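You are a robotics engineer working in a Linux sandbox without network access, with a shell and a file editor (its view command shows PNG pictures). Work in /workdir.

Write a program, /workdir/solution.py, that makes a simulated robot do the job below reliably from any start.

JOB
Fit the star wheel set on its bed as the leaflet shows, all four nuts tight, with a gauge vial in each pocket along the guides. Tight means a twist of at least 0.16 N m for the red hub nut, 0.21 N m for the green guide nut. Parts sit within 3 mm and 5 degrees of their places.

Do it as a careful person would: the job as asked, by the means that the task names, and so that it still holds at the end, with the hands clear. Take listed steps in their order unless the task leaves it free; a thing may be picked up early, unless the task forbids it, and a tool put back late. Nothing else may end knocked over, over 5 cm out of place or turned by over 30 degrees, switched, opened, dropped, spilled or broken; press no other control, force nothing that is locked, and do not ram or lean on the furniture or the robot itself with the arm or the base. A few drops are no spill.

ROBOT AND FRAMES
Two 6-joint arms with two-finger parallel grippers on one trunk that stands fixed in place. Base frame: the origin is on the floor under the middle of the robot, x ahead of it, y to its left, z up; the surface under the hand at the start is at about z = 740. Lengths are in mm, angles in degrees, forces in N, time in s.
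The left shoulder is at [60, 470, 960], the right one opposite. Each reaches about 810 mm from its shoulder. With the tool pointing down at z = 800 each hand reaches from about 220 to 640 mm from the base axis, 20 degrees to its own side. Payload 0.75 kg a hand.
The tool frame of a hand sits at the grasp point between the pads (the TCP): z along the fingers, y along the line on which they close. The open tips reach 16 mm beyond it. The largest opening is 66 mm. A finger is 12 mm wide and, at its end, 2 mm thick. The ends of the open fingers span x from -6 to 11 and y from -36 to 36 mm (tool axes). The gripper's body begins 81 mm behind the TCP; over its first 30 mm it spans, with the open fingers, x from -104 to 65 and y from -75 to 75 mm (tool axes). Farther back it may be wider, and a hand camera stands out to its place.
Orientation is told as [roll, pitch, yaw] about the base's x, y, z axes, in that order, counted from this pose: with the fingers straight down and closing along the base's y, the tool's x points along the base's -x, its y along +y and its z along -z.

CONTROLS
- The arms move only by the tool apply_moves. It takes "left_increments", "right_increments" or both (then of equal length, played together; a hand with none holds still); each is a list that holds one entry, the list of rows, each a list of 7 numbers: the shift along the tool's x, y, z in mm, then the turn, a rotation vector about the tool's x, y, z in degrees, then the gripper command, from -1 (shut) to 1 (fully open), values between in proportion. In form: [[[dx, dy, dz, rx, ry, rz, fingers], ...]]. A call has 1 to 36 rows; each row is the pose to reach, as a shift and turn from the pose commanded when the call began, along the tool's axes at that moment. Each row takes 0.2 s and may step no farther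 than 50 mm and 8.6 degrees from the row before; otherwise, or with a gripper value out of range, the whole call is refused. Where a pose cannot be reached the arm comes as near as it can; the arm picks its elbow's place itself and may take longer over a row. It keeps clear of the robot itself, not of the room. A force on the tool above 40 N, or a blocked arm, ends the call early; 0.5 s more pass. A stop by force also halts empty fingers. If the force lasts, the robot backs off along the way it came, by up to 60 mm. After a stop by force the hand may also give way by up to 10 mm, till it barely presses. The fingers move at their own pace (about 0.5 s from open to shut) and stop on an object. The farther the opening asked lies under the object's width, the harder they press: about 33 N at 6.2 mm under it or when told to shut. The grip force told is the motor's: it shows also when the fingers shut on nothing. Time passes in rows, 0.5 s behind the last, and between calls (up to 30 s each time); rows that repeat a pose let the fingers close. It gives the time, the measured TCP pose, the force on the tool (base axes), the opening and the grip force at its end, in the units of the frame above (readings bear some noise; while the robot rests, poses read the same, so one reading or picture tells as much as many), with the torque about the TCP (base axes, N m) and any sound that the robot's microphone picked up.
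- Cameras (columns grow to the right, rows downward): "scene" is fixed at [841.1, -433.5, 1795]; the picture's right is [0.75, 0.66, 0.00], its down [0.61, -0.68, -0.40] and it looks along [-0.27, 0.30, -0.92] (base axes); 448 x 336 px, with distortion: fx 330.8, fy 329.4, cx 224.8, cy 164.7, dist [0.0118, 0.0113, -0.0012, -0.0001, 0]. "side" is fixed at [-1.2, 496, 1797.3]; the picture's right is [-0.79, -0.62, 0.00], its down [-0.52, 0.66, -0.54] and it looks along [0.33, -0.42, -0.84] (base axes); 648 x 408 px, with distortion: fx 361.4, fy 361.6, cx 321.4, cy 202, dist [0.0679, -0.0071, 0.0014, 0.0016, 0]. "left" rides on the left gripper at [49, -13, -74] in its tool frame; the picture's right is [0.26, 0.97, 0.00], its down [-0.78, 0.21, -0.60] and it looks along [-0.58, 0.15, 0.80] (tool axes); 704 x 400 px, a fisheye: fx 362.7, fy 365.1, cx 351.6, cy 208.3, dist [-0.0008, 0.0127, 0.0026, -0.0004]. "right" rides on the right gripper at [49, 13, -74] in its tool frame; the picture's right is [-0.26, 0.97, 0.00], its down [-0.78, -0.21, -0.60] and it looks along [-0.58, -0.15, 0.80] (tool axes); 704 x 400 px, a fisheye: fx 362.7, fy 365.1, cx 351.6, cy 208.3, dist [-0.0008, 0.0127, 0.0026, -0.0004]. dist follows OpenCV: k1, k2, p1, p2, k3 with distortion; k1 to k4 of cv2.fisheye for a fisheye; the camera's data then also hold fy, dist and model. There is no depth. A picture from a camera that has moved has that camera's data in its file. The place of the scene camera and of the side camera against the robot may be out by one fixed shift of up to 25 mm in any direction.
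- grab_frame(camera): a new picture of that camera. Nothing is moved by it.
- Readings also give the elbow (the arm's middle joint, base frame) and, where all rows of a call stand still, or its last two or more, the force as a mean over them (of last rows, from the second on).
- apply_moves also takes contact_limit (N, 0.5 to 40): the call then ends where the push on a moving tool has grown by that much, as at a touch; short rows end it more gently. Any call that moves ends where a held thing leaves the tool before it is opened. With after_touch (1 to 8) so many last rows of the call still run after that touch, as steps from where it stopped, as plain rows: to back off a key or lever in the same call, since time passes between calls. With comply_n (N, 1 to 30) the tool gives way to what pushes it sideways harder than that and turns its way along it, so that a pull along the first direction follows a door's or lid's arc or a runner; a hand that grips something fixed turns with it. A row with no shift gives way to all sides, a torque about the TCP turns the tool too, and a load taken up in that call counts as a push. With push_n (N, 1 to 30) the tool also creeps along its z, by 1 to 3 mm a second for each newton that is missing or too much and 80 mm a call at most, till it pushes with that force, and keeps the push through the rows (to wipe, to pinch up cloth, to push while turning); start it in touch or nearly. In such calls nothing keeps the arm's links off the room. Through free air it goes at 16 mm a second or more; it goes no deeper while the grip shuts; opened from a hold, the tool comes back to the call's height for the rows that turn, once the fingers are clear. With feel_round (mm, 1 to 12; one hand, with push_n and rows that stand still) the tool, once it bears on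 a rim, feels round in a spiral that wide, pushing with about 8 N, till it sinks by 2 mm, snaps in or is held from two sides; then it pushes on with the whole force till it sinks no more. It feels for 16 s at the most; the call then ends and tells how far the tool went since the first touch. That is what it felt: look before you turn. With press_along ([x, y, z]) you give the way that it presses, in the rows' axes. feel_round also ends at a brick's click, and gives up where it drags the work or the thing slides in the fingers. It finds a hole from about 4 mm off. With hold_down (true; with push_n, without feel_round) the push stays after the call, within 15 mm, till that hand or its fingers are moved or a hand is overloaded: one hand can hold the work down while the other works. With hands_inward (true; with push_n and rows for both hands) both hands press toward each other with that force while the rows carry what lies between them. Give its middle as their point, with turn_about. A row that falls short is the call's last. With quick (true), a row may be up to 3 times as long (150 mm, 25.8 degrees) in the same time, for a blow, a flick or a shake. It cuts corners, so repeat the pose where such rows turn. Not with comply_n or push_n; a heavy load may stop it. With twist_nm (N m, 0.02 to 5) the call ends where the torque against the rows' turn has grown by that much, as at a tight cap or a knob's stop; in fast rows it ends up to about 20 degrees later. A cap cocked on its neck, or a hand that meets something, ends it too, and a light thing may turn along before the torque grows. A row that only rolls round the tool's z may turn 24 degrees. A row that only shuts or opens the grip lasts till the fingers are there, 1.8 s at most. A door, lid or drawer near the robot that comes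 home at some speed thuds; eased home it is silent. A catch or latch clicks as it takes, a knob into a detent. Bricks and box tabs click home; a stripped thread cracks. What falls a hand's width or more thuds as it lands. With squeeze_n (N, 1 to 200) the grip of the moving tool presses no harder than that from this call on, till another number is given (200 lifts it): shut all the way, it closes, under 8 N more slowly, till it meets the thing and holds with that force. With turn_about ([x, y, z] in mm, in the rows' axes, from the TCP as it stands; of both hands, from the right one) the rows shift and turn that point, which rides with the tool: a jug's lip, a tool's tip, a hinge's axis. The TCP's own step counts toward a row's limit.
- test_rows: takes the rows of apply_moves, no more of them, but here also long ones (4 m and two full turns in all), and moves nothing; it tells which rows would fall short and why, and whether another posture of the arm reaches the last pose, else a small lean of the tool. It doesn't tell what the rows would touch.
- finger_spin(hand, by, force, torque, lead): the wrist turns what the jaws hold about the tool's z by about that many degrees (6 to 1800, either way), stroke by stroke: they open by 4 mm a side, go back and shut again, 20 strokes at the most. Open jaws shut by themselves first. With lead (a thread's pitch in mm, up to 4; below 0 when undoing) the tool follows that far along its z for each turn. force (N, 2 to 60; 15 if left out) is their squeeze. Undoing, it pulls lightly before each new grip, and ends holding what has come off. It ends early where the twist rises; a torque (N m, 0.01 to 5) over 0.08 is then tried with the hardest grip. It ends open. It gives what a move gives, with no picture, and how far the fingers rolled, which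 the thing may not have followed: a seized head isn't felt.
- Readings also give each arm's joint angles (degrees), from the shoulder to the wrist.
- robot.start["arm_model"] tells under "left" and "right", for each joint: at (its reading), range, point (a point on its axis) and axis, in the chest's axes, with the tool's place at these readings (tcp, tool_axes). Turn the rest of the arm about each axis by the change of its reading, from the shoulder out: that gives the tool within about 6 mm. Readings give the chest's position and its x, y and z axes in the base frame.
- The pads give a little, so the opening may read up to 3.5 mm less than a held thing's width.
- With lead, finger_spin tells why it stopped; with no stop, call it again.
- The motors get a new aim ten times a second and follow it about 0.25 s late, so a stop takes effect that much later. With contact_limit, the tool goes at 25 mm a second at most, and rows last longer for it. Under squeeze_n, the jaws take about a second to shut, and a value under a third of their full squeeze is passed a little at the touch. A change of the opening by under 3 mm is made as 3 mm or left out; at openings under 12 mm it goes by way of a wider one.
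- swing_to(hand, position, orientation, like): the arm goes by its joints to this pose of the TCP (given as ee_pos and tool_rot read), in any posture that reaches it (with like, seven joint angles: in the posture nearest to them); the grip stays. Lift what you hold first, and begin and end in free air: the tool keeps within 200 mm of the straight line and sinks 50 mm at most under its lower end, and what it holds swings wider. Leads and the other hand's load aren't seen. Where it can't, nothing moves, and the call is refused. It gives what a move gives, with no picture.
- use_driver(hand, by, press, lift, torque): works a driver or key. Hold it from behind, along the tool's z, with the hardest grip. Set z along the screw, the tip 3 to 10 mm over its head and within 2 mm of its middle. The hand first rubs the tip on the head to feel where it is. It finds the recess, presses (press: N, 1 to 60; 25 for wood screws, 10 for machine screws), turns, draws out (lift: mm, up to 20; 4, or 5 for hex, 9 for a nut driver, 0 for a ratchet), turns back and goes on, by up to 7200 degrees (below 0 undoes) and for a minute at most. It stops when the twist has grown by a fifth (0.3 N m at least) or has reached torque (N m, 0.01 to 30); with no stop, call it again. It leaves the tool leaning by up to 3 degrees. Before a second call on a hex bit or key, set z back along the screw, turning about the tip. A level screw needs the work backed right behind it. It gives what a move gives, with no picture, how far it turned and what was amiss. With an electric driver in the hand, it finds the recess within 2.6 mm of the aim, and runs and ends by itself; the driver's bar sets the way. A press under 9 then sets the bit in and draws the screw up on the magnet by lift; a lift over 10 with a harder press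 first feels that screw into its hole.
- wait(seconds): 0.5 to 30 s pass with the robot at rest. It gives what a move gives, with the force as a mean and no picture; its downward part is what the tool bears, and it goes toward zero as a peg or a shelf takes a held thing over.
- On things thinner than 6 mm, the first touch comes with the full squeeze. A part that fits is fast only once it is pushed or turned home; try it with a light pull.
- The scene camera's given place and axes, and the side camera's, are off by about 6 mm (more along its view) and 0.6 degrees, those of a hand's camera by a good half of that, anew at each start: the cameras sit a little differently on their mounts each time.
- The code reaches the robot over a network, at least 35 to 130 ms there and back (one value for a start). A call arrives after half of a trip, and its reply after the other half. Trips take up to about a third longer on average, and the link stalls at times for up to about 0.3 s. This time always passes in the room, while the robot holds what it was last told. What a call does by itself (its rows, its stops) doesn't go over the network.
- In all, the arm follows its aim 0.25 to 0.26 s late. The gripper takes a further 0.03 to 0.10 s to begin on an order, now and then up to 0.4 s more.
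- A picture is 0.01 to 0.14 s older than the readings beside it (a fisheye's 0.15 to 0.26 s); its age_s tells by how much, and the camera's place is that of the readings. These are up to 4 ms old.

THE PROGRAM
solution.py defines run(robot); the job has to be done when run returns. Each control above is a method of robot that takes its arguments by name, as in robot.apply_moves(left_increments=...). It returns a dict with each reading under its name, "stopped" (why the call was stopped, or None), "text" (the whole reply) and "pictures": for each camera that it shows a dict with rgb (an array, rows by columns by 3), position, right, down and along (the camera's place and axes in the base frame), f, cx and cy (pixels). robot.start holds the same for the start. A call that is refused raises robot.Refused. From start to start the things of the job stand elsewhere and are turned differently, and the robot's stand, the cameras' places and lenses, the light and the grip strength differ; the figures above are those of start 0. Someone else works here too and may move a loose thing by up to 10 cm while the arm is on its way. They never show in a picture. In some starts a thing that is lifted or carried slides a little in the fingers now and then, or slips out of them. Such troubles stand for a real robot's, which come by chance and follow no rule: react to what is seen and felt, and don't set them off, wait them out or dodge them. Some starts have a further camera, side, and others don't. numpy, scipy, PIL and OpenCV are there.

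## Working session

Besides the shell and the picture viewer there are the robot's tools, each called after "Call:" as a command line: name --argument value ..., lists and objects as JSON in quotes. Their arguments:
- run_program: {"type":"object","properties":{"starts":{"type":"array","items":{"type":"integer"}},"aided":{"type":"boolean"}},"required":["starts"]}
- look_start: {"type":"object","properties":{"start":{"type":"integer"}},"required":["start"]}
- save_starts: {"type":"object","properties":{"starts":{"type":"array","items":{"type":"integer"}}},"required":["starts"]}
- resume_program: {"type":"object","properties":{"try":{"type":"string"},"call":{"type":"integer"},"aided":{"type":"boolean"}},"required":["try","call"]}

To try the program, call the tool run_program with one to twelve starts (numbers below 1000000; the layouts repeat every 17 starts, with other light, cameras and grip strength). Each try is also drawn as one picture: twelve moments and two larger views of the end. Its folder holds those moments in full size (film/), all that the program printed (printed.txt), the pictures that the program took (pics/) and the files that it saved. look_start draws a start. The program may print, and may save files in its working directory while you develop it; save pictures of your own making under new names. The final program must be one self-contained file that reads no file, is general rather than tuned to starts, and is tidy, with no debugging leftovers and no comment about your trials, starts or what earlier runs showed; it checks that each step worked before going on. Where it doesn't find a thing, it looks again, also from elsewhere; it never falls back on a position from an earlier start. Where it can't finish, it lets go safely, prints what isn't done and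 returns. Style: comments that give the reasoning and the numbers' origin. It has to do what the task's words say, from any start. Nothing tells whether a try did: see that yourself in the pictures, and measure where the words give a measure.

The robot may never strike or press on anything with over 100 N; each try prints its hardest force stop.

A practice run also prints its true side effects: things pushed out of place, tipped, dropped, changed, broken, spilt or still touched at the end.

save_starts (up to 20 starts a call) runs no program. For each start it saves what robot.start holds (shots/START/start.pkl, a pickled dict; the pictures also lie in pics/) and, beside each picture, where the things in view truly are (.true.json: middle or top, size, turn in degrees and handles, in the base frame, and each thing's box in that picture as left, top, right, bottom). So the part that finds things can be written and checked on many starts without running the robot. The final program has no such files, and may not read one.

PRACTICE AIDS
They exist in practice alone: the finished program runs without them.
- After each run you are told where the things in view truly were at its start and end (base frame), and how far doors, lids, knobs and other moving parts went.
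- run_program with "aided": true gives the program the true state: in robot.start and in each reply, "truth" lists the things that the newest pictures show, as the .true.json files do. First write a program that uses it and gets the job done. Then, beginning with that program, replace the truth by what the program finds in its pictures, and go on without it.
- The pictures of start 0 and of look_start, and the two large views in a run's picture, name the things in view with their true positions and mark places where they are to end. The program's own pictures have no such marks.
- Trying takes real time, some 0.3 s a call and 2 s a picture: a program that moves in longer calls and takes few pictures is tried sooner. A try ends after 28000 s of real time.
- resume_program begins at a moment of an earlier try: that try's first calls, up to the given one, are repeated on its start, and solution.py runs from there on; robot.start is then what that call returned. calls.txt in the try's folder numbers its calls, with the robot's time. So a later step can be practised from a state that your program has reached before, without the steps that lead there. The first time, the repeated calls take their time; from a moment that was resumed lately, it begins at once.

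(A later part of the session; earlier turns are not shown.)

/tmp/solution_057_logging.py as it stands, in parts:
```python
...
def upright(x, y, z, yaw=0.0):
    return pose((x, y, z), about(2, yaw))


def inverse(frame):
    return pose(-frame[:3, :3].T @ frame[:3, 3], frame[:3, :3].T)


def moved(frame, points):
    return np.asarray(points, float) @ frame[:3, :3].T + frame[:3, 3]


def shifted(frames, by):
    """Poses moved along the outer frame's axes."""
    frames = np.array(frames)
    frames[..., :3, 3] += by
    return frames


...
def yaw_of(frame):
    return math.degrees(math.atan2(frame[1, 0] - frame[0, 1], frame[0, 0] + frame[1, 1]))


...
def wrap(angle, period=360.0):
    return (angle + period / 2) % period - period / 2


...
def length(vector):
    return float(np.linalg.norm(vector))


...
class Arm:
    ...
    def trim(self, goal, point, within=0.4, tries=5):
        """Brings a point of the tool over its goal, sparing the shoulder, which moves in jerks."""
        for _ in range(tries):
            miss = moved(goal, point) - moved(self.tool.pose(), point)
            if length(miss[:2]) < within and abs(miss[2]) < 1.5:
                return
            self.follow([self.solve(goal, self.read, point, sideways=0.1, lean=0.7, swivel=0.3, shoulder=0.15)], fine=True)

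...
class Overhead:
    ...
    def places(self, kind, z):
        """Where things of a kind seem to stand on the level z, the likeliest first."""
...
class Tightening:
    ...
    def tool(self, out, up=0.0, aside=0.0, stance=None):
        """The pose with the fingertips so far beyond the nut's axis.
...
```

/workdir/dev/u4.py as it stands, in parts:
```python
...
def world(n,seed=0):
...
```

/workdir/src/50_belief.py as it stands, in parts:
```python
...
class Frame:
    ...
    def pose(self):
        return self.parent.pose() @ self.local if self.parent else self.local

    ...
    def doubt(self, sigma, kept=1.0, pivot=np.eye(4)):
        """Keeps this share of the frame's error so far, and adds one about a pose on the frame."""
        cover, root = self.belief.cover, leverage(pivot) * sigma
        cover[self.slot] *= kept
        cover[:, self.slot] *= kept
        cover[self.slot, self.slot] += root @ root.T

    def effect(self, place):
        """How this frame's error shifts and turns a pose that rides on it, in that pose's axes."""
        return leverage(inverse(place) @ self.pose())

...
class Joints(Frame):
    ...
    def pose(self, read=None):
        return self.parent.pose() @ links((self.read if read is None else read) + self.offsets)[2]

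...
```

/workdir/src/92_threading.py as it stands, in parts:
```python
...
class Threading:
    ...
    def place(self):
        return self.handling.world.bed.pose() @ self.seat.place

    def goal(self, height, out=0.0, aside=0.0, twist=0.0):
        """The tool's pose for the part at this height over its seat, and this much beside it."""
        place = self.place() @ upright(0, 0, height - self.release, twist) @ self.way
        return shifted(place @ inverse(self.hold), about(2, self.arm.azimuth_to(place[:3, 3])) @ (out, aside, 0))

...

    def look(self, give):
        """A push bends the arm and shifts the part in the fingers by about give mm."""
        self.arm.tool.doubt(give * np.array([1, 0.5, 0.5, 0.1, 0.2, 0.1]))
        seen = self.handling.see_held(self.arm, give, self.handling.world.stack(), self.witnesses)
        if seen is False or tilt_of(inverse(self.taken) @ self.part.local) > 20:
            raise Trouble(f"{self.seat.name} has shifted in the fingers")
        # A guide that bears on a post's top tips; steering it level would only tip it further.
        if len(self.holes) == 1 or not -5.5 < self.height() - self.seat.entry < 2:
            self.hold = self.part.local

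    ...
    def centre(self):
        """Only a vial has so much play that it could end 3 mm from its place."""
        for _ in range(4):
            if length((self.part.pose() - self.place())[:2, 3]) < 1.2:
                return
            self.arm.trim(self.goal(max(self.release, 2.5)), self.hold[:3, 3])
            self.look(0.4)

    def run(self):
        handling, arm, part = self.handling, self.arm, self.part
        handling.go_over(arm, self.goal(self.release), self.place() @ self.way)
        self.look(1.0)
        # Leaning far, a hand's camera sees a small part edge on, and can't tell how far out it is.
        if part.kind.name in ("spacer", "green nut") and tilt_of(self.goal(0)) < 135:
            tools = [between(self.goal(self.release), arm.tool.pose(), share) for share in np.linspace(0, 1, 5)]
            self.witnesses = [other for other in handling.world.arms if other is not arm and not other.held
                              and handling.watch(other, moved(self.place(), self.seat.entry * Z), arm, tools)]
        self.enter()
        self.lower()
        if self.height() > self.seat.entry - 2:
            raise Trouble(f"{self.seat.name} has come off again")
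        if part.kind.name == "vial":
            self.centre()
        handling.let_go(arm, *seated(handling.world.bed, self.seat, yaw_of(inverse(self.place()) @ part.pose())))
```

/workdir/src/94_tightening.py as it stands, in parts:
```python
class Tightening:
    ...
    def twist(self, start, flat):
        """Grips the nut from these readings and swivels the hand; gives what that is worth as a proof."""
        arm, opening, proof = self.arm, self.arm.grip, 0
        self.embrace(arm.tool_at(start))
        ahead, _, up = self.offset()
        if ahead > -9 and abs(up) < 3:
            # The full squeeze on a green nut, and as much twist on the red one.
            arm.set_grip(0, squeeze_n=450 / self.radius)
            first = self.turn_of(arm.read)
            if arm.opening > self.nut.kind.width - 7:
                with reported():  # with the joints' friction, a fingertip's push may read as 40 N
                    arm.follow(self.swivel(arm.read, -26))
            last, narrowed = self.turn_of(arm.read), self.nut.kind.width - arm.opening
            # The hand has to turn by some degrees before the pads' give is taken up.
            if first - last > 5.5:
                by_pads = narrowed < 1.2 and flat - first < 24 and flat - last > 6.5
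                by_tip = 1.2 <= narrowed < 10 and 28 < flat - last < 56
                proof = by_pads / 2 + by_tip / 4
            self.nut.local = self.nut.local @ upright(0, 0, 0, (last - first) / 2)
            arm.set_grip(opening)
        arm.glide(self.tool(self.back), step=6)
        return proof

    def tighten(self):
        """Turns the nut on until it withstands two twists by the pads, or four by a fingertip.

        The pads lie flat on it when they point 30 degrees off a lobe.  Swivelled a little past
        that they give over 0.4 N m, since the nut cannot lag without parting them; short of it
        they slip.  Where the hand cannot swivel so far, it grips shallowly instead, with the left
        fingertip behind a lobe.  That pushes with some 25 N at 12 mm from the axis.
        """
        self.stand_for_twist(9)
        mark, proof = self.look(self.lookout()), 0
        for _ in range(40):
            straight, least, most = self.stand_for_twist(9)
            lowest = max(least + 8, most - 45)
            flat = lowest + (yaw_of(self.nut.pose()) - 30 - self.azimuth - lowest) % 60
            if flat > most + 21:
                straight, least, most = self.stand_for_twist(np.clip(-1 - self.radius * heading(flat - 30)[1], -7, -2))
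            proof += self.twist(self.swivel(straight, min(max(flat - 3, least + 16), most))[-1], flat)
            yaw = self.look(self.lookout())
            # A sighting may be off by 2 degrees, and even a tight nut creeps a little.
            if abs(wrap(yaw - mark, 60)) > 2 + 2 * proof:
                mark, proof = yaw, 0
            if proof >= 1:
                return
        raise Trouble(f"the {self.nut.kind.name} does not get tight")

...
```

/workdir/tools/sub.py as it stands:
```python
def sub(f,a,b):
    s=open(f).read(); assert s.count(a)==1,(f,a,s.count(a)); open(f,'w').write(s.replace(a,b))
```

```bash
cd /workdir && PYTHONPATH=tools python - <<'E'
from sub import sub
sub('src/50_belief.py','''    def effect(self, place):
        """How this frame's error shifts''','''    def sigma(self):
        return np.sqrt(np.diag(self.belief.cover)[self.slot])

    def effect(self, place):
        """How this frame's error shifts''')
sub('src/92_threading.py','''        self.arm.tool.doubt(give * np.array([1, 0.5, 0.5, 0.1, 0.2, 0.1]))
''','''        self.arm.tool.doubt(give * np.array([1, 0.5, 0.5, 0.1, 0.2, 0.1]))
        self.rattle()
''')
sub('src/92_threading.py','''    def look(self, give):''','''    def rattle(self):
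        """A vial swings the wheels by up to 3 degrees on their shaft, and they drag the other vials along."""
        plays = {"wheel": (0.3, 0.3, 0.2, 0.1, 0.1, 1.5), "vial": (1, 1, 0.2, 0.2, 0.2, 0.01)}
        if self.part.kind.name == "vial":
            for thing in self.handling.world.stack():
                if thing.kind.name in plays:
                    thing.doubt(plays[thing.kind.name], kept=0.7)

    def look(self, give):''')
sub('src/92_threading.py','''        """Only a vial has so much play that it could end 3 mm from its place."""
        for _ in range(4):
            if length((self.part.pose() - self.place())[:2, 3]) < 1.2:
                return
            self.arm.trim(self.goal(max(self.release, 2.5)), self.hold[:3, 3])
            self.look(0.4)
''','''        """Turns the wheels back by the vial, or else all vials could end 4 mm from their places.

        The upper wheel's turn is seen to 0.2 degrees, far better than where the vial itself is.
        """
        bed, stack = self.handling.world.bed, self.handling.world.stack()
        wheel = max((thing for thing in stack if thing.kind.name == "wheel"), key=lambda thing: thing.local[2, 3])
        for _ in range(6):
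            turn = wrap(yaw_of(wheel.local), wheel.kind.period)
            if abs(turn) < 0.9 or wheel.sigma()[5] > 0.9:
                return
            spot = moved(bed.pose() @ upright(0, 0, 0, -turn) @ inverse(bed.pose()), self.part.pose()[:3, 3])
            self.arm.trim(shifted(self.goal(2.5), (spot - self.place()[:3, 3]) * (1, 1, 0)), self.hold[:3, 3])
            self.look(0.4)
''')
sub('src/92_threading.py','''yaw_of(inverse(self.place()) @ part.pose())))
''','''yaw_of(inverse(self.place()) @ part.pose())))
        self.rattle()
''')
E
cat dev/y7.py dev/p.py; sed -n 1,60p dev/h.py | cut -c1-200; head -c 600 runs/057_start211/ck_s12_1368.txt; grep -n "EMB\|shut\|  end \|L1 " runs/057_start206/out.txt | sed -n 1,60p | cut -c1-150
```

```text
@guarded
def run(robot):
    if 'CK' in globals():
        W,_=restore(robot); J=Job.__new__(Job); J.world=W; J.handling=Handling(W); J.survey=Survey(J.handling); J.get_bearings=lambda:True
        for t in W.things+W.missing: t.share=0.0
        for a in W.arms: a.farthest=FARTHEST.copy(); a.take(robot.start); a.in_step=False
        S=seats(); done={t.seat.name:t for t in W.things if t.seat}
        for s in S:
            if s.name in done: done[s.name].seat=s
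        J.left=S[globals().get('FROM',len(done)):globals().get('TO',16)]
    else: J=Job(Proxy(robot)); J.left=J.left[:globals().get('TO',16)]
    G['W']=J.world; J.run(); flush()
FROM=8;TO=9


# ======== development harness ========
import sys,pickle,io,base64,time,traceback,zlib
np.set_printoptions(precision=2,suppress=True,linewidth=220)
OUT=open('out.txt','w',buffering=1)
def say(*a): print(*a,file=OUT)
class Proxy:
    def __init__(s,r,n=0): s.r=r; s.n=n; s.start=r.start; s.Refused=r.Refused; s.last=r.start; s.truth=r.start.get('truth'); s.t=r.start.get('t',0)
    def __getattr__(s,k):
        f=getattr(s.r,k)
        def g(**kw):
            s.n+=1; r=f(**kw); s.last=r; s.truth=r.get('truth',s.truth); s.t=r.get('t',s.t)
            for key in r:
                if 'sound' in key or 'hear' in key: say('  SOUND',s.n,key,r[key])
            if r.get('stopped'): say('  STOP',s.n,r['stopped'])
            return r
        return g
NAMES={'star wheel':'wheel','curved guide':'guide','gauge vial':'vial','red hub nut':'red nut','green guide nut':'green nut','post spacer':'spacer','shaft collar':'collar'}
def tp(t):
    W=upright(*t['centre'][:2],t['foot_top_z'][0],t['yaw'])
    return W@upright(0,0,0,90)@pose((-42.2,0,0)) if t['name']=='curved guide' else W@upright(0,0,0,30) if 'nut' in t['name'] else W
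def truths(robot):
    T=robot.truth or []
    return [t for t in (T['things'] if isinstance(T,dict) else T) if t['name'] in NAMES]
def tnear(W,thing):
    T=[t for t in truths(W.robot) if NAMES[t['name']]==thing.kind.name]
    if not T: return None
    t=min(T,key=lambda t:length(tp(t)[:3,3]-thing.pose()[:3,3])); return (t['centre'],t['foot_top_z'],t['yaw'],t['tilt'])
def snap(W,arm,view,tag,sc=1.5):
    im=cv2.resize(view.rgb[...,::-1],None,fx=sc,fy=sc,interpolation=cv2.INTER_CUBIC).copy(); back=inverse(arm.camera.pose())
    th=[(t.shape,back@t.pose()) for t in W.things]
    for k,(s,f) in enumerate(th):
        p,_=sighted(view,s,f,[t for j,t in enumerate(th) if j!=k and length(t[1][:3,3]-f[:3,3])<200],400)
        if len(p):
            for u,v in view.pixels(moved(f,p))[::2]: cv2.circle(im,(int(((u+.5)*sc-.5)*16),int(((v+.5)*sc-.5)*16)),10,(255,0,255),-1,cv2.LINE_AA,4)
    cv2.imwrite(f's{W.robot.n:04d}_{tag}.jpg',im[::-1,::-1],[cv2.IMWRITE_JPEG_QUALITY,88])
def _named():
    d={'kind:'+k:v for k,v in KINDS.items()}; d.update({'shape:'+k:v.shape for k,v in KINDS.items()}); return d
def checkpoint(W,name,extra=None):
    W.arms[0].rest(); ids={id(v):k for k,v in _named().items()}; ids[id(W.robot)]='robot'
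    class P(pickle.Pickler):
        def persistent_id(s,o): return 'class:'+o.__name__ if isinstance(o,type) and globals().get(o.__name__) is o and o.__module__==World.__module__ else ids.get(id(o))
        def reducer_override(s,o):
            if type(o).__module__==World.__module__ and not isinstance(o,type):
                return (tuple.__new__,(type(o),tuple(o))) if isinstance(o,tuple) else (object.__new__,(type(o),),o.__dict__)
            return NotImplemented
    b=io.BytesIO(); P(b).dump((W,extra)); open(f'ck_{name}_{W.robot.n}.txt','w').write(f"\nCK=({W.robot.n},'{base64.b64encode(zlib.compress(b.getvalue())).decode()}')\n"); say('checkpoint',name,W.robo
def restore(robot):
    P=Proxy(robot,CK[0]); d=_named(); d['robot']=P
    class U(pickle.Unpickler):
        def persistent_load(s,k): return globals()[k[6:]] if k.startswith('class:') else d[k]
    return U(io.BytesIO(zlib.decompress(base64.b64decode(CK[1])))).load()
def guarded(f):
    def run(robot):
        try: f(robot)
        except Exception: say(traceback.format_exc())
    return run

CK=(1368,'eJzUundcVc2WLQqSJIMICpKDBMlZxaotSBaQrCgoOUrOCCI5mggiKCAIGMmCiVUgKEFAQETJUbKSc7oofqf7ve5zLt+7ffvet/5g/6oYe+055xo15qy5KpAwYUIA7/cVs9fMw9bB3dbRLT6GxNrS3dTd3TU+Lv7fTxM7mdlZmrv/miW5eNHR0uvixfiweJ34GHJzB1M3t2OGTq4OFvHaodtT/vF8MUSuTmZO7vE2lNoxxGaWDraWVvE2e2ModrDyOxP/ABNbuZpetnSLN47n2wb9uaHSr7l/YGyobGhjCN0cft2TIIbIzcHW3HLbFnU8dWLN8F9mEDubulo6usdrxhA5OJmbOsTHMDh6XHb2Eb5o7uRqKXzZY9sPU1dXU5/4GIqLrpbmTo5u7q4eOw4R/UZuO+ZosQP5dePQeAV8s/hf9+ZTx1cnVCcMi7fhiiGycPdx/vXLMXusZOMjI3b+TxCDLxevqamptrV9/f6jjucebxapEJh5/kDS1tYUfE/vrdxTcRJacJD9INgrCdXuoyH1uNO4kSbzLoeyk4jh2+PY9W1cQqtK0ZlzF1B/SNYYZueP8xURXXp7Q370:  L1 n683 t993 (0, 0) h 7.7 ye 25 [-37.6 -0.6 46.9] 
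387:  L1 n760 t1182 (0, 0) h 0.3 ye 23 [-40.8 1.4 41.2] 
390:  EMB [-6.5 -1.1 -1.4] a9 ph25 y0 w34.7 f2 q69.4,30,18
391:     shut [-6.9 0.8 -2.4] a9 ph25 y0 w25.2 f-6 q69.3,30,18
392:     end [-5.4 -4.5 -2.7] a-12 ph-14 y0 w24.8 f-0 q69.4,-54,16
394:  L1 n772 t1205 (0, 0) h 0.3 ye 19 [-40.0 1.1 40.7] 
397:  EMB [-6.4 -1.2 -0.7] a9 ph25 y0 w34.7 f-3 q69.3,30,18
398:     shut [-6.1 1.1 -0.9] a10 ph25 y0 w25.5 f-6 q69.3,30,18
399:     end [-4.7 -4.6 -1.3] a-12 ph-14 y0 w24.8 f-5 q69.5,-50,17
401:  L1 n785 t1228 (0, 0) h 0.4 ye 19 [-40.3 1.1 40.5] 
404:  EMB [-7.6 -0.2 -2.6] a10 ph25 y0 w34.7 f-2 q69.1,30,18
405:     shut [-7.6 1.0 -2.4] a9 ph25 y0 w24.8 f-12 q69.3,29,19
406:     end [-6.2 -3.6 -3.5] a-12 ph-14 y0 w24.8 f-3 q69.5,-50,17
408:  L1 n800 t1253 (0, 0) h 0.4 ye 9 [-40.0 -1.9 42.1] 
411:  EMB [-5.1 -0.9 0.5] a10 ph25 y0 w34.7 f-10 q69.4,33,17
412:     shut [-4.9 0.9 1.2] a10 ph24 y0 w26.9 f-9 q69.4,34,17
413:     end [-3.7 -3.7 0.6] a-12 ph-14 y0 w25.2 f-1 q69.5,-51,16
415:  L1 n813 t1276 (0, 0) h 0.4 ye 8 [-40.2 0.5 41.6] 
418:  EMB [-4.8 -0.3 -1.0] a10 ph24 y0 w35.0 f0 q69.5,36,17
419:     shut [-4.5 0.9 -2.3] a10 ph24 y0 w26.9 f-3 q69.6,37,16
420:     end [-2.9 -3.7 -1.5] a-12 ph-14 y0 w24.8 f-3 q69.8,-62,15
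422:  L1 n828 t1303 (0, 0) h 0.4 ye 9 [-40.3 0.7 41.4] 
425:  EMB [-5.2 -2.4 0.6] a10 ph24 y0 w35.0 f-9 q69.4,35,17
426:     shut [-4.5 1.0 1.4] a10 ph24 y0 w27.2 f-19 q69.4,36,17
427:     end [-3.0 -3.3 0.8] a-12 ph-14 y0 w25.2 f-5 q69.6,-57,16
429:  L1 n842 t1327 (0, 0) h 0.4 ye 9 [-40.9 -2.4 41.3] 
432:  EMB [-5.2 -2.4 0.8] a10 ph24 y0 w35.0 f-9 q69.4,35,17
433:     shut [-4.4 1.0 0.9] a10 ph24 y0 w26.9 f-9 q69.5,36,17
434:     end [-3.3 -3.8 0.8] a-12 ph-14 y0 w25.2 f-11 q69.5,-54,16
436:  L1 n857 t1353 (0, 0) h 0.4 ye 9 [-39.3 0.8 42.1] 
439:  EMB [-5.8 1.2 -1.0] a9 ph25 y0 w35.0 f-5 q69.4,35,18
440:     shut [-6.2 1.0 -0.7] a10 ph25 y0 w25.5 f-11 q69.4,35,18
441:     end [-7.3 -3.5 -4.3] a-12 ph-14 y0 w23.8 f-28 q69.5,-56,18
443:  L1 n871 t1378 (0, 0) h 0.4 ye 4 [-41.3 0.8 41.5] 
446:  EMB [-5.3 0.5 -2.5] a8 ph26 y0 w34.7 f-10 q69.3,28,16
447:     shut [-5.9 0.2 -2.6] a8 ph26 y0 w25.8 f-20 q69.3,26,17
448:     end [-6.0 -3.0 -7.0] a-11 ph-15 y0 w24.8 f-19 q69.7,-59,15
450:  L1 n886 t1402 (0, 0) h 0.4 ye 2 [-40.5 -1.5 40.8] 
453:  EMB [-3.6 -2.0 0.0] a5 ph29 y0 w34.7 f-12 q69.3,19,15
454:     shut [-3.1 0.1 0.1] a5 ph29 y0 w28.2 f-5 q69.3,19,15
455:     end [-1.5 -3.6 -0.5] a-11 ph-15 y0 w26.2 f1 q69.6,-63,13
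457:  L1 n901 t1426 (0, 0) h 0.4 ye 1 [-40.8 -2.3 41.7] 
460:  EMB [-3.6 -1.3 -0.0] a5 ph29 y0 w34.0 f-12 q69.3,19,15
461:     shut [-4.1 -0.6 -0.2] a5 ph29 y0 w27.9 f-9 q69.2,17,16
462:     end [-3.0 -3.2 -1.7] a-11 ph-15 y0 w25.8 f5 q69.3,-63,13
464:  L1 n914 t1448 (0, 0) h 0.4 ye 2 [-41.0 0.8 41.9] greenN 0.57 n237 x4 [-0.1 -0.4 0.4 -0.0 -0.0 13.6]
467:  EMB [-3.8 -0.3 -2.4] a6 ph28 y0 w35.0 f-4 q69.4,22,14
468:     shut [-3.9 0.1 -2.3] a6 ph28 y0 w28.2 f-3 q69.3,22,15
469:     end [-3.0 -3.5 -3.7] a-10 ph-15 y0 w25.8 f3 q69.5,-61,13
471:  L1 n929 t1472 (0, 0) h 0.4 ye 3 [-40.3 -1.4 41.8] 
474:  EMB [-2.2 -1.2 1.4] a6 ph28 y0 w34.0 f-5 q69.3,20,14
475:     shut [-1.8 -0.1 1.6] a6 ph28 y0 w28.6 f-7 q69.3,19,14
476:     end [0.1 -3.6 1.1] a-11 ph-15 y0 w26.5 f-1 q69.7,-64,12
478:  L1 n943 t1495 (0, 0) h 0.4 ye 2 [-39.9 -2.2 42.4] 
481:  EMB [-3.7 0.0 -0.3] a5 ph29 y0 w34.3 f-8 q69.3,18,15
482:     shut [-3.6 -0.3 -0.0] a6 ph29 y0 w28.2 f-11 q69.3,19,15
483:     end [-1.9 -3.4 -0.8] a-12 ph-14 y0 w25.8 f4 q69.6,-65,13
485:  L1 n956 t1516 (0, 0) h 0.4 ye 3 [-41.2 -3.1 42.3] 
488:  EMB [-4.5 -2.6 -1.7] a6 ph28 y0 w34.3 f-10 q69.3,22,15
489:     shut [-4.3 0.2 -1.7] a6 ph28 y0 w27.9 f-11 q69.3,22,15
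```

```bash
cd /workdir && PYTHONPATH=tools python - <<'E'
from sub import sub
sub('src/94_tightening.py','''                proof = by_pads / 2 + by_tip / 4
''','''                proof = 1 / 2 if by_pads else 1 / 4 if by_tip else 1 / 16
''')
sub('src/94_tightening.py','''until it withstands two twists by the pads, or four by a fingertip.
''','''until it withstands two twists by the pads, four by a fingertip or sixteen of any kind.
''')
E
grep -n "STOP\|stopped" runs/057_start207/out.txt runs/057_start207/printed.txt | cut -c1-260; awk '/n23[5-9] |n24[0-9] |n25[0-9] |look 2[3-8][0-9] |n2[6-8][0-9] |STOP|TAKE n2|PUT n2|THREAD n2/' runs/057_start207/out.txt | cut -c1-200 | head -50; cat runs/057_start207/printed.txt | head -20
```

```text
runs/057_start207/out.txt:137:  STOP 249 stopped in row 24 (right hand): the force on the tool passed its limit at 42 N (the readings are from after the stop); the commanded pose is now the measured one
runs/057_start207/out.txt:138:TROUBLE 249 the right arm was stopped: stopped in row 24 (right hand): the force on the tool passed its limit at 42 N (the readings are from after the stop); the commanded pose is now the measured one
runs/057_start207/out.txt:147:  STOP 279 stopped in row 23 (right hand): the force on the tool passed its limit at 64 N (the readings are from after the stop); the commanded pose is now the measured one
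runs/057_start207/out.txt:148:TROUBLE 279 the right arm was stopped: stopped in row 23 (right hand): the force on the tool passed its limit at 64 N (the readings are from after the stop); the commanded pose is now the measured one
runs/057_start207/out.txt:585:  STOP 1254 stopped in row 7 (left hand): the held thing left the tool; the commanded pose is now the measured one
runs/057_start207/out.txt:586:TROUBLE 1254 the left arm was stopped: stopped in row 7 (left hand): the held thing left the tool; the commanded pose is now the measured one
runs/057_start207/out.txt:650:  STOP 1421 stopped in row 6 (left hand): the force on the tool passed its limit at 40 N (the readings are from after the stop); the commanded pose is now the measured one
runs/057_start207/out.txt:651:TROUBLE 1421 the left arm was stopped: stopped in row 6 (left hand): the force on the tool passed its limit at 40 N (the readings are from after the stop); the commanded pose is now the measured one
runs/057_start207/out.txt:730:  STOP 1525 stopped in row 1 (left hand): the force on the tool passed its limit at 46 N (the readings are from after the stop); the commanded pose is now the measured one
runs/057_start207/out.txt:731:TROUBLE 1525 the left arm was stopped: stopped in row 1 (left hand): the force on the tool passed its limit at 46 N (the readings are from after the stop); the commanded pose is now the measured one
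runs/057_start207/printed.txt:1:n249 the right arm was stopped: stopped in row 24 (right hand): the force on the tool passed its limit at 42 N (the readings are from after the stop); the commanded pose is now the measured one
runs/057_start207/printed.txt:2:n279 the right arm was stopped: stopped in row 23 (right hand): the force on the tool passed its limit at 64 N (the readings are from after the stop); the commanded pose is now the measured one
runs/057_start207/printed.txt:4:n1254 the left arm was stopped: stopped in row 7 (left hand): the held thing left the tool; the commanded pose is now the measured one
runs/057_start207/printed.txt:5:n1421 the left arm was stopped: stopped in row 6 (left hand): the force on the tool passed its limit at 40 N (the readings are from after the stop); the commanded pose is now the measured one
runs/057_start207/printed.txt:6:n1525 the left arm was stopped: stopped in row 1 (left hand): the force on the tool passed its limit at 46 N (the readings are from after the stop); the commanded pose is now the measured one
   look 4 fingers# 0.98 n358 x3 [1.8 -0.3 2.0 0.1 0.2 0.5] | fingers# 0.99 n269 x7 [1.7 2.5 6.9 0.1 0.6 -0.4] | bed 0.72 n655 x3 [4.0 -6.1 -5.7 3.2 -0.6 2.6] | bed 0.56 n524 x5 [30.4 6.3 -5.5 -3.2 0.5
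   look 44 bed 0.84 n252 x1 [1.1 0.1 -1.0 0.0 -0.0 -0.0] | redN 0.95 n110 x0 [1.6 -1.6 -2.7 -0.0 0.0 0.7] | redN 0.94 n110 x5 [0.9 -2.0 -2.6 -0.0 0.0 -17.9] | redN 0.95 n110 x6 [2.0 -0.9 -2.6 -0.0 -0.
   look 91 collar 0.76 n248 x1 [0.8 0.5 -1.0 0.1 -0.1 0.0]
   look 112 bed 0.73 n689 x3 [0.1 -0.4 0.6 0.0 -0.0 -0.0] | collar* 0.68 n274 x0 [-0.1 0.0 0.0 0.0 0.1 0.0]
   look 118 bed 0.67 n702 x1 [-0.4 -0.3 0.1 0.0 0.0 0.1] | collar* 0.67 n236 x0 [0.1 -0.1 -0.0 -0.0 -0.1 0.0]
   look 174 bed 0.62 n403 x3 [-0.1 -0.2 0.2 0.1 0.0 0.1] | collar 0.72 n222 x2 | guide* 0.68 n244 x0 [-0.2 0.1 0.0 0.1 0.1 -0.1]
   look 185 bed 0.93 n281 x1 [-0.0 1.1 -0.3 0.1 0.0 0.0] | wheel 0.77 n766 x1 [0.1 -1.1 -2.7 -0.0 -0.0 0.1] | wheel 0.71 n748 x1 [-0.8 -0.8 -2.8 -0.0 0.0 0.1] | wheel 0.81 n541 x1 [1.9 -1.6 -2.9 0.0 -
THREAD n200 t305 the lower wheel entry 60.0 r T0 g38 (564,26) L38 a0 h0 c0.1 q[63, 45, -2, 32]
   look 214 bed 0.58 n255 x2 [-0.3 -0.5 0.2 -0.0 0.1 0.1] | guide 0.87 n118 x0 | wheel* 0.69 n640 x0 [0.1 0.0 0.0 -0.0 -0.1 -0.1]
   look 223 bed 0.68 n288 x1 [0.0 -0.4 0.1 0.2 0.0 -0.1] | guide 0.77 n460 x4 | wheel* 0.76 n564 x0 [0.3 0.4 -0.1 0.1 -0.1 -0.1]
   look 233 bed none | spacer 0.85 n118 x0 [-1.0 0.2 3.1 0.0 -0.0 0.0] | redN 0.81 n44 x0 [1.0 1.9 -0.9 0.1 -0.0 -1.5] | redN 0.79 n42 x3 [0.9 1.8 -0.7 0.1 -0.0 -13.4] | redN 0.74 n49 x1 [0.4 0.2 0.8 
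TAKE n233 t353 spacer cost 8.2 p2.2 r T0 g58 (426,-415) L58 a-40 h0 c0.6 q[37, 138, 67, -58] -> r T0 g58 (652,25) L58 a2 h28 c5.4 q[70, 36, 4, 15]
   look 238 spacer 0.75 n121 x1 [0.1 0.2 -1.0 0.0 -0.0 -0.0]
   look 241 spacer 0.72 n146 x2 [-0.2 0.3 0.8 -0.1 -0.2 0.0]
   look 248 spacer* 0.82 n150 x4 [1.5 -0.5 -0.9 -0.1 4.5 0.0]
THREAD n248 t377 the middle spacer entry 38.0 r T0 g63 (652,25) L63 a-5 h9 c4.9 q[71, 40, -44, 7]
  STOP 249 stopped in row 24 (right hand): the force on the tool passed its limit at 42 N (the readings are from after the stop); the commanded pose is now the measured one
   look 256 spacer* 0.80 n150 x1 [2.1 -0.2 -0.2 -0.2 0.2 0.0]
   look 264 bed none | spacer 0.87 n117 x0 [-0.9 -0.3 3.0 0.0 -0.0 0.0]
TAKE n264 t413 spacer cost 8.2 p2.2 r T0 g58 (427,-414) L58 a-39 h0 c0.6 q[37, 138, 66, -58] -> r T0 g58 (652,25) L58 a2 h28 c5.4 q[70, 36, 4, 15]
   look 269 spacer 0.73 n123 x1 [-0.2 0.1 -0.7 0.0 -0.1 -0.0]
   look 272 spacer 0.70 n144 x1 [0.0 -0.2 0.4 -0.0 -0.2 0.0]
   look 278 spacer* 0.80 n151 x5 [2.2 -0.6 -0.4 -0.2 4.4 0.0]
THREAD n278 t437 the middle spacer entry 38.0 r T0 g63 (652,25) L63 a-5 h9 c4.9 q[71, 40, -44, 7]
  STOP 279 stopped in row 23 (right hand): the force on the tool passed its limit at 64 N (the readings are from after the stop); the commanded pose is now the measured one
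   look 286 spacer* 0.80 n150 x1 [1.7 -0.2 -0.2 -0.0 0.1 0.0]
TAKE n294 t473 spacer cost 8.6 p2.4 r T0 g58 (429,-413) L58 a-45 h0 c0.8 q[38, 134, 75, -58] -> r T0 g58 (652,25) L58 a-1 h28 c5.4 q[70, 36, -8, 15]
   look 323 bed 0.58 n263 x1 [-0.6 0.2 0.0 -0.0 0.1 -0.1] | wheel 0.85 n106 x1 | guide 0.83 n319 x2 | bed 0.66 n158 x2 [0.5 -1.0 0.2 -0.2 0.1 -0.1] | spacer* 0.72 n105 x1 [2.6 -0.3 -0.2 -0.1 0.1 0.0] 
   look 329 bed 0.54 n200 x2 [-0.2 -0.2 0.0 -0.1 -0.0 0.0] | wheel 0.80 n97 x0 | guide 0.76 n247 x1 | bed 0.70 n150 x4 [-0.2 -0.3 0.2 0.1 -0.2 -0.1] | guide 0.85 n207 x4 | spacer* 0.74 n103 x4 [4.0 -0
   look 347 bed 0.44 n146 x1 [0.2 0.0 -0.1 -0.0 -0.0 0.0] | wheel 0.49 n82 x0 | guide 0.44 n143 x0 | bed 0.41 n105 x5 [0.6 -0.4 -1.2 0.0 0.0 -0.0] | wheel 0.79 n265 x18 [2.4 0.7 0.6 0.1 0.0 0.1] | gui
   look 372 spacer* 0.69 n236 x3 [-0.3 0.2 2.6 0.2 -3.3 0.0]
   look 448 bed 0.75 n482 x0 [-0.4 0.2 -0.0 -0.1 0.1 0.0] | wheel 0.69 n583 x4 [0.7 1.0 -1.4 0.0 -0.1 0.1] | spacer 0.45 n35 x1 [-1.4 3.2 -2.6 0.0 -0.0 0.0] | spacer 0.89 n22 x0 | guide 0.68 n285 x2 |
   look 460 bed 0.63 n512 x5 [0.1 -0.2 0.6 0.2 -0.1 -0.1] | wheel 0.82 n472 x7 [0.6 1.2 -1.2 -0.1 -0.1 0.0] | spacer 0.68 n28 x1 [5.0 -0.0 -2.3 0.0 -0.0 -0.0] | guide 0.76 n243 x8 | spacer* 0.65 n190 
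   look 500 bed 0.61 n332 x4 [-0.2 0.5 0.8 -0.1 0.1 -0.2] | wheel 0.80 n583 x10 [0.7 -1.3 -1.3 -0.0 -0.1 0.1] | spacer 0.82 n40 x0 | guide 0.74 n242 x5 | guide* 0.70 n363 x3 [-0.5 0.2 -0.4 0.7 1.0 -0.
   look 544 bed 0.49 n171 x2 [0.1 -0.6 0.4 -0.1 0.0 0.1] | wheel 0.45 n48 x1 | guide 0.76 n279 x1 | guide 0.55 n108 x1 | wheel* 0.65 n699 x0 [-0.1 0.0 0.0 -0.0 0.0 -0.0]
   look 550 bed 0.46 n254 x4 [-0.8 0.1 0.1 -0.0 0.1 0.0] | wheel 0.68 n103 x5 | spacer 0.81 n33 x0 | spacer 0.87 n52 x4 [-0.8 0.9 1.1 0.0 0.1 -0.0] | guide 0.75 n510 x3 | guide 0.54 n245 x3 | wheel* 0
   look 566 greenN 0.80 n242 x2 [2.1 1.0 0.3 -0.0 -0.1 0.6]
   look 576 greenN* 0.71 n284 x0 [-0.2 0.1 0.5 0.5 -0.4 -0.2]
   look 581 bed none | greenN* 0.69 n284 x0 [-0.0 -0.1 -0.3 -0.2 0.3 -0.1]
   look 588 bed 0.72 n149 x0 [0.2 -0.3 -0.2 -0.0 -0.1 0.0] | wheel 0.49 n18 x0 | wheel 0.80 n261 x1 [-0.1 1.2 -0.9 -0.0 0.1 0.1] | guide 0.68 n267 x3 | guide 0.44 n90 x0 | bed 0.65 n53 x0 [-0.4 -0.1 -
   look 594 bed 0.63 n138 x1 [-0.1 -0.1 0.3 0.1 -0.0 0.0] | wheel 0.48 n20 x0 | wheel 0.81 n257 x2 [-0.2 1.3 -1.1 0.0 0.1 0.0] | guide 0.62 n240 x0 | guide 0.42 n91 x0 | bed 0.26 n22 x0 [-0.0 -0.2 0.2
  L0 n620 t919 (0, 0) h 7.0 ye -8 [-16.1 0.2 3.9] greenN 0.59 n276 x1 [-1.0 -0.7 0.1 -0.0 0.1 -1.5]
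  L1 n704 t1150 (0, 0) h 0.5 ye -2 [-39.4 1.1 43.3] greenN 0.52 n243 x2 [-0.0 -1.4 1.2 -0.1 0.0 7.3]
  L1 n724 t1189 (0, 0) h 0.5 ye -12 [-40.2 -0.6 45.4] greenN 0.51 n244 x2 [0.4 -2.1 1.7 -0.0 -0.0 7.3]
   look 759 bed 0.79 n253 x1 [0.8 0.0 0.1 -0.1 -0.1 0.1] | greenN 0.88 n181 x0 [-0.5 0.6 2.9 -0.0 -0.0 -0.4] | greenN 0.88 n182 x5 [-0.3 0.9 3.1 -0.0 0.0 -19.2] | greenN 0.88 n183 x5 [-0.8 0.4 3.0 -0.
   look 764 greenN 0.83 n260 x1 [0.0 1.7 2.8 -0.1 -0.1 -0.2]
   look 774 bed 0.80 n265 x1 [1.4 -0.4 -1.0 -0.0 -0.0 0.0] | vial 0.81 n135 x0 [0.6 0.1 -1.7 0.0 -0.0 -0.0] | vial 0.73 n115 x0 [1.9 -0.6 -3.5 -0.0 0.0 0.0] | vial 0.77 n120 x0 [1.7 -1.9 -3.4 -0.0 0.0
   look 782 greenN 0.84 n261 x1 [0.4 1.4 2.8 -0.1 -0.0 -0.1]
   look 799 bed 0.77 n271 x3 [-0.1 0.3 0.8 0.0 0.1 -0.0] | wheel 0.69 n265 x4 [0.3 -1.0 -1.2 0.0 -0.0 0.0] | greenN 0.80 n69 x0 | spacer 0.85 n19 x1 [-1.3 -0.0 2.0 -0.0 -0.0 0.0] | spacer 0.64 n16 x0 
   look 802 bed 0.84 n202 x3 [-0.2 0.5 0.1 -0.2 -0.1 0.1] | wheel 0.69 n327 x6 [0.6 -1.4 -0.9 0.1 -0.1 0.0] | greenN 0.76 n86 x0 | spacer 0.92 n21 x0 | wheel 0.74 n622 x3 | guide 0.63 n284 x3 | guide 
n249 the right arm was stopped: stopped in row 24 (right hand): the force on the tool passed its limit at 42 N (the readings are from after the stop); the commanded pose is now the measured one
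n279 the right arm was stopped: stopped in row 23 (right hand): the force on the tool passed its limit at 64 N (the readings are from after the stop); the commanded pose is now the measured one
n767 the green nut is not where it was
n1254 the left arm was stopped: stopped in row 7 (left hand): the held thing left the tool; the commanded pose is now the measured one
n1421 the left arm was stopped: stopped in row 6 (left hand): the force on the tool passed its limit at 40 N (the readings are from after the stop); the commanded pose is now the measured one
n1525 the left arm was stopped: stopped in row 1 (left hand): the force on the tool passed its limit at 46 N (the readings are from after the stop); the commanded pose is now the measured one
```

```bash
cd /workdir && cat /tmp/mv.py; python /tmp/mv.py runs/057_start207 247 252 | cut -c1-250; python /tmp/mv.py runs/057_start207 278 281 | cut -c1-250; python /tmp/mv.py runs/057_start207 305 316 | cut -c1-250; sed -n 80,140p dev/spy.py | cut -c1-260
```

```text
import pickle,sys,numpy as np
np.set_printoptions(precision=1,suppress=True,linewidth=200)
f=open(sys.argv[1]+'/moves.pkl','rb'); a,b=map(int,sys.argv[2:4])
while True:
    try: n,side,before,read,cmd,held,force,tq,op,seat=pickle.load(f)
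    except EOFError: break
    if a<=n<=b: print(n,side[0],'read',read,'cmd-read',cmd-read,'F',force)
249 r read [40.6 46.2 78.1  9.3 12.3  8.8] cmd-read [  2.   17.1 -36.  -38.9  -2.3  20.1] F [ 0.9  0.6 -0.5]
252 r read [40.7 46.2 78.1  8.5 12.7  9.6] cmd-read [-0.  -1.6 -0.4  0.6 -0.6 -0.7] F [-2.5 -1.6 -0.3]
279 r read [40.8 46.  77.7  6.9 13.  11.5] cmd-read [  1.8  17.3 -35.5 -36.2  -3.   17. ] F [-5.1 -3.4  7. ]
305 r read [ 37.4  38.  134.   75.6 -58.2 -11.1] cmd-read [ 0.1 -0.1  0.3 -0.1 -0.3  0.1] F [0.6 0.1 0.8]
306 r read [ 37.5  38.  134.   75.6 -58.2 -11. ] cmd-read [ 0.1 -0.1  0.4 -0.1  0.   0.3] F [1.4 0.4 1.5]
307 r read [ 37.5  38.  134.4  75.5 -58.2 -10.5] cmd-read [-0.2 -0.1  0.2  0.   0.1  0.1] F [0.2 1.9 0.6]
308 r read [ 37.4  38.  134.3  75.5 -58.2 -10.9] cmd-read [-0.1 -0.2 -0.5 -0.   0.2  0.1] F [-1.9 -0.3  2.4]
309 r read [ 37.5  38.  134.2  75.7 -58.1 -10.8] cmd-read [ 0.1 -0.1 -0.6 -0.2  0.1  0.2] F [-2.  -1.   1.7]
310 r read [ 37.5  38.1 134.   75.8 -58.  -10.8] cmd-read [ 0.1 -0.2 -0.4 -0.3 -0.   0.2] F [-0.9 -1.6  2.5]
311 r read [ 37.6  15.5 137.9  88.9 -55.8 -34. ] cmd-read [ 0.2 -2.1 -0.1  0.2 -0.1 -0.4] F [ 2.1  1.1 -3.4]
314 r read [ 41.5  63.6  42.9 -12.8   9.5  10.6] cmd-read [ 0.1 -0.5 -0.5  0.  -0.5 -0. ] F [-5.3 -7.4  1.8]
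        t=s.robot.last.get('text','')
        if 'out of reach' in t or 'short' in t: say('  SHORT',s.robot.n,[l for l in t.split('\n') if 'reach' in l or 'short' in l])
        if G.get('moves') is not None: pickle.dump((s.robot.n,s.side,before,s.read,s.command,s.held and s.held.kind.name,s.force,s.torque,s.opening,G['seat'] is not None),G['moves']); G['moves'].flush()
Arm._call=_call
G['moves']=open('moves.pkl','wb'); G['fits']=open('fits.pkl','wb')
def tr(W,p):
    t=tnear(W,p); return (t[1][0],t[2]) if t else (0,0)
def w2(T):
    arm=T.arm; a=azimuth_of(arm.tool.pose()); y=tr(T.world,T.nut)[1]
    return f"{r1(T.offset())} a{wrap(a-T.azimuth):.0f} ph{wrap(y-a,60):.0f} y{y:.0f} w{arm.opening} f{(about(2,-a)@arm.force)[0]:.0f} q{arm.read[1]:.1f},{arm.read[3]:.0f},{arm.read[4]:.0f}"
def _tlook(s,r,tool):
    G['log']=[x for x in G['log'] if 'N ' in x and float(x.split()[1])<.6][-1:]; x=' '.join(G['log']); G['log']=[]
    if s.offset()[2]>30: G['snap'](*G['view'])
    G['view']=None; b=tr(s.world,s.nut); say(f'  L{int(s.offset()[2]>30)} n{s.world.robot.n} t{s.world.robot.t:.0f} {b} h {s.height():.1f} ye {wrap(yaw_of(s.nut.pose())-b[1]-30,60):.0f} {r1(s.offset())} {x}')
_wrap(Tightening,'look',None,_tlook)
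_wrap(Tightening,'take_stance',None,lambda s,r,*a:say(f'TIGHT n{s.world.robot.n} {s.nut.kind.name} {s.arm.side} stance',s.stance,r1(s.arm.reading_for(s.tool(s.stance[0]))),tr(s.world,s.nut)))
_wrap(Tightening,'embrace',None,lambda s,r,g:say('  EMB',w2(s)))
_wrap(Tightening,'twist',None,lambda s,r,*a:say('     sound',r))
_wrap(Arm,'follow',None,lambda s,r,*p,**k:G.get("hard") and abs(s.command-s.read)[0]>2 and say('     press',w2(G['T']),'F',r1(about(2,-G['T'].azimuth)@s.force),'lag %.1f'%(s.command-s.read)[0]))
_wrap(Tightening,'run',lambda s:G.update(T=s,y0=tr(s.world,s.nut)[1]),lambda s,r:(G.update(T=None),say(f'  TIGHTENED t{s.world.robot.t:.0f} {s.nut.kind.name} short of stop {wrap(tr(s.world,s.nut)[1]-G["y0"]):.0f}')))
_wrap(Arm,'set_grip',lambda s,o,**k:G.get('T') and s.grip==0 and say('     end',w2(G['T'])),lambda s,r,o,**k:G.get('T') and o==0 and say('     shut',w2(G['T'])))

@contextmanager
def reported():
    try: yield
    except Trouble as e:
        flush(); G['seat']=None; G['T']=None; say('TROUBLE',G['W'].robot.n,e); print('n%d'%G['W'].robot.n,e)
_wrap(World,'lose',lambda s,t:t.kind.name!='collar' and G['log'].append('LOSE '+t.kind.name) if not G.get('spot') else None)
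def _spotted(s,r,arm,view):
    G['spot']=False; new=[t for t in s.world.things if t not in G['had']]
    G['log']=G['log'][:G['nlog']]+[f'NEW {t.kind.name} {r1(t.pose()[:2,3])} {yaw_of(t.pose()):.0f} T{tilt_of(t.pose()):.0f} mid {r1(moved(t.pose(),t.kind.height/2*Z))} {tnear(s.world,t)}' for t in new]; _keep(arm)
_wrap(Survey,'spot',lambda s,a,v:G.update(spot=True,had=list(s.world.things),nlog=len(G['log'])),_spotted)
_wrap(Job,'get_bearings',None,lambda s,r:(flush(),say('BEARINGS t%.0f'%s.world.robot.t,len(s.world.things),r1(s.world.bed.pose()[:3,3]),'%.1f'%yaw_of(s.world.bed.pose()),[r1(a.joints.offsets) for a in s.world.arms]),checkpoint(s.world,'s0')))
_wrap(Job,'inspect',None,lambda s,r,p,seat,h:(flush(),say('  INSPECT',r1(gap(p.local,seat.place)[:5]))))
_wrap(Job,'check_seat',None,lambda s,r,p,seat:(flush(),say('  SEATED t%.0f'%s.world.robot.t,seat.name,tnear(s.world,p)),'nut' in seat.name and checkpoint(s.world,'on%d'%[x.name for x in seats()].index(seat.name))))
_wrap(Job,'complete',None,lambda s,r,seat:r and checkpoint(s.world,'s%d'%(1+[x.name for x in seats()].index(seat.name))))
_wrap(Job,'review',None,lambda s,r:(flush(),say('REVIEW',[x.name for x in r])))
```

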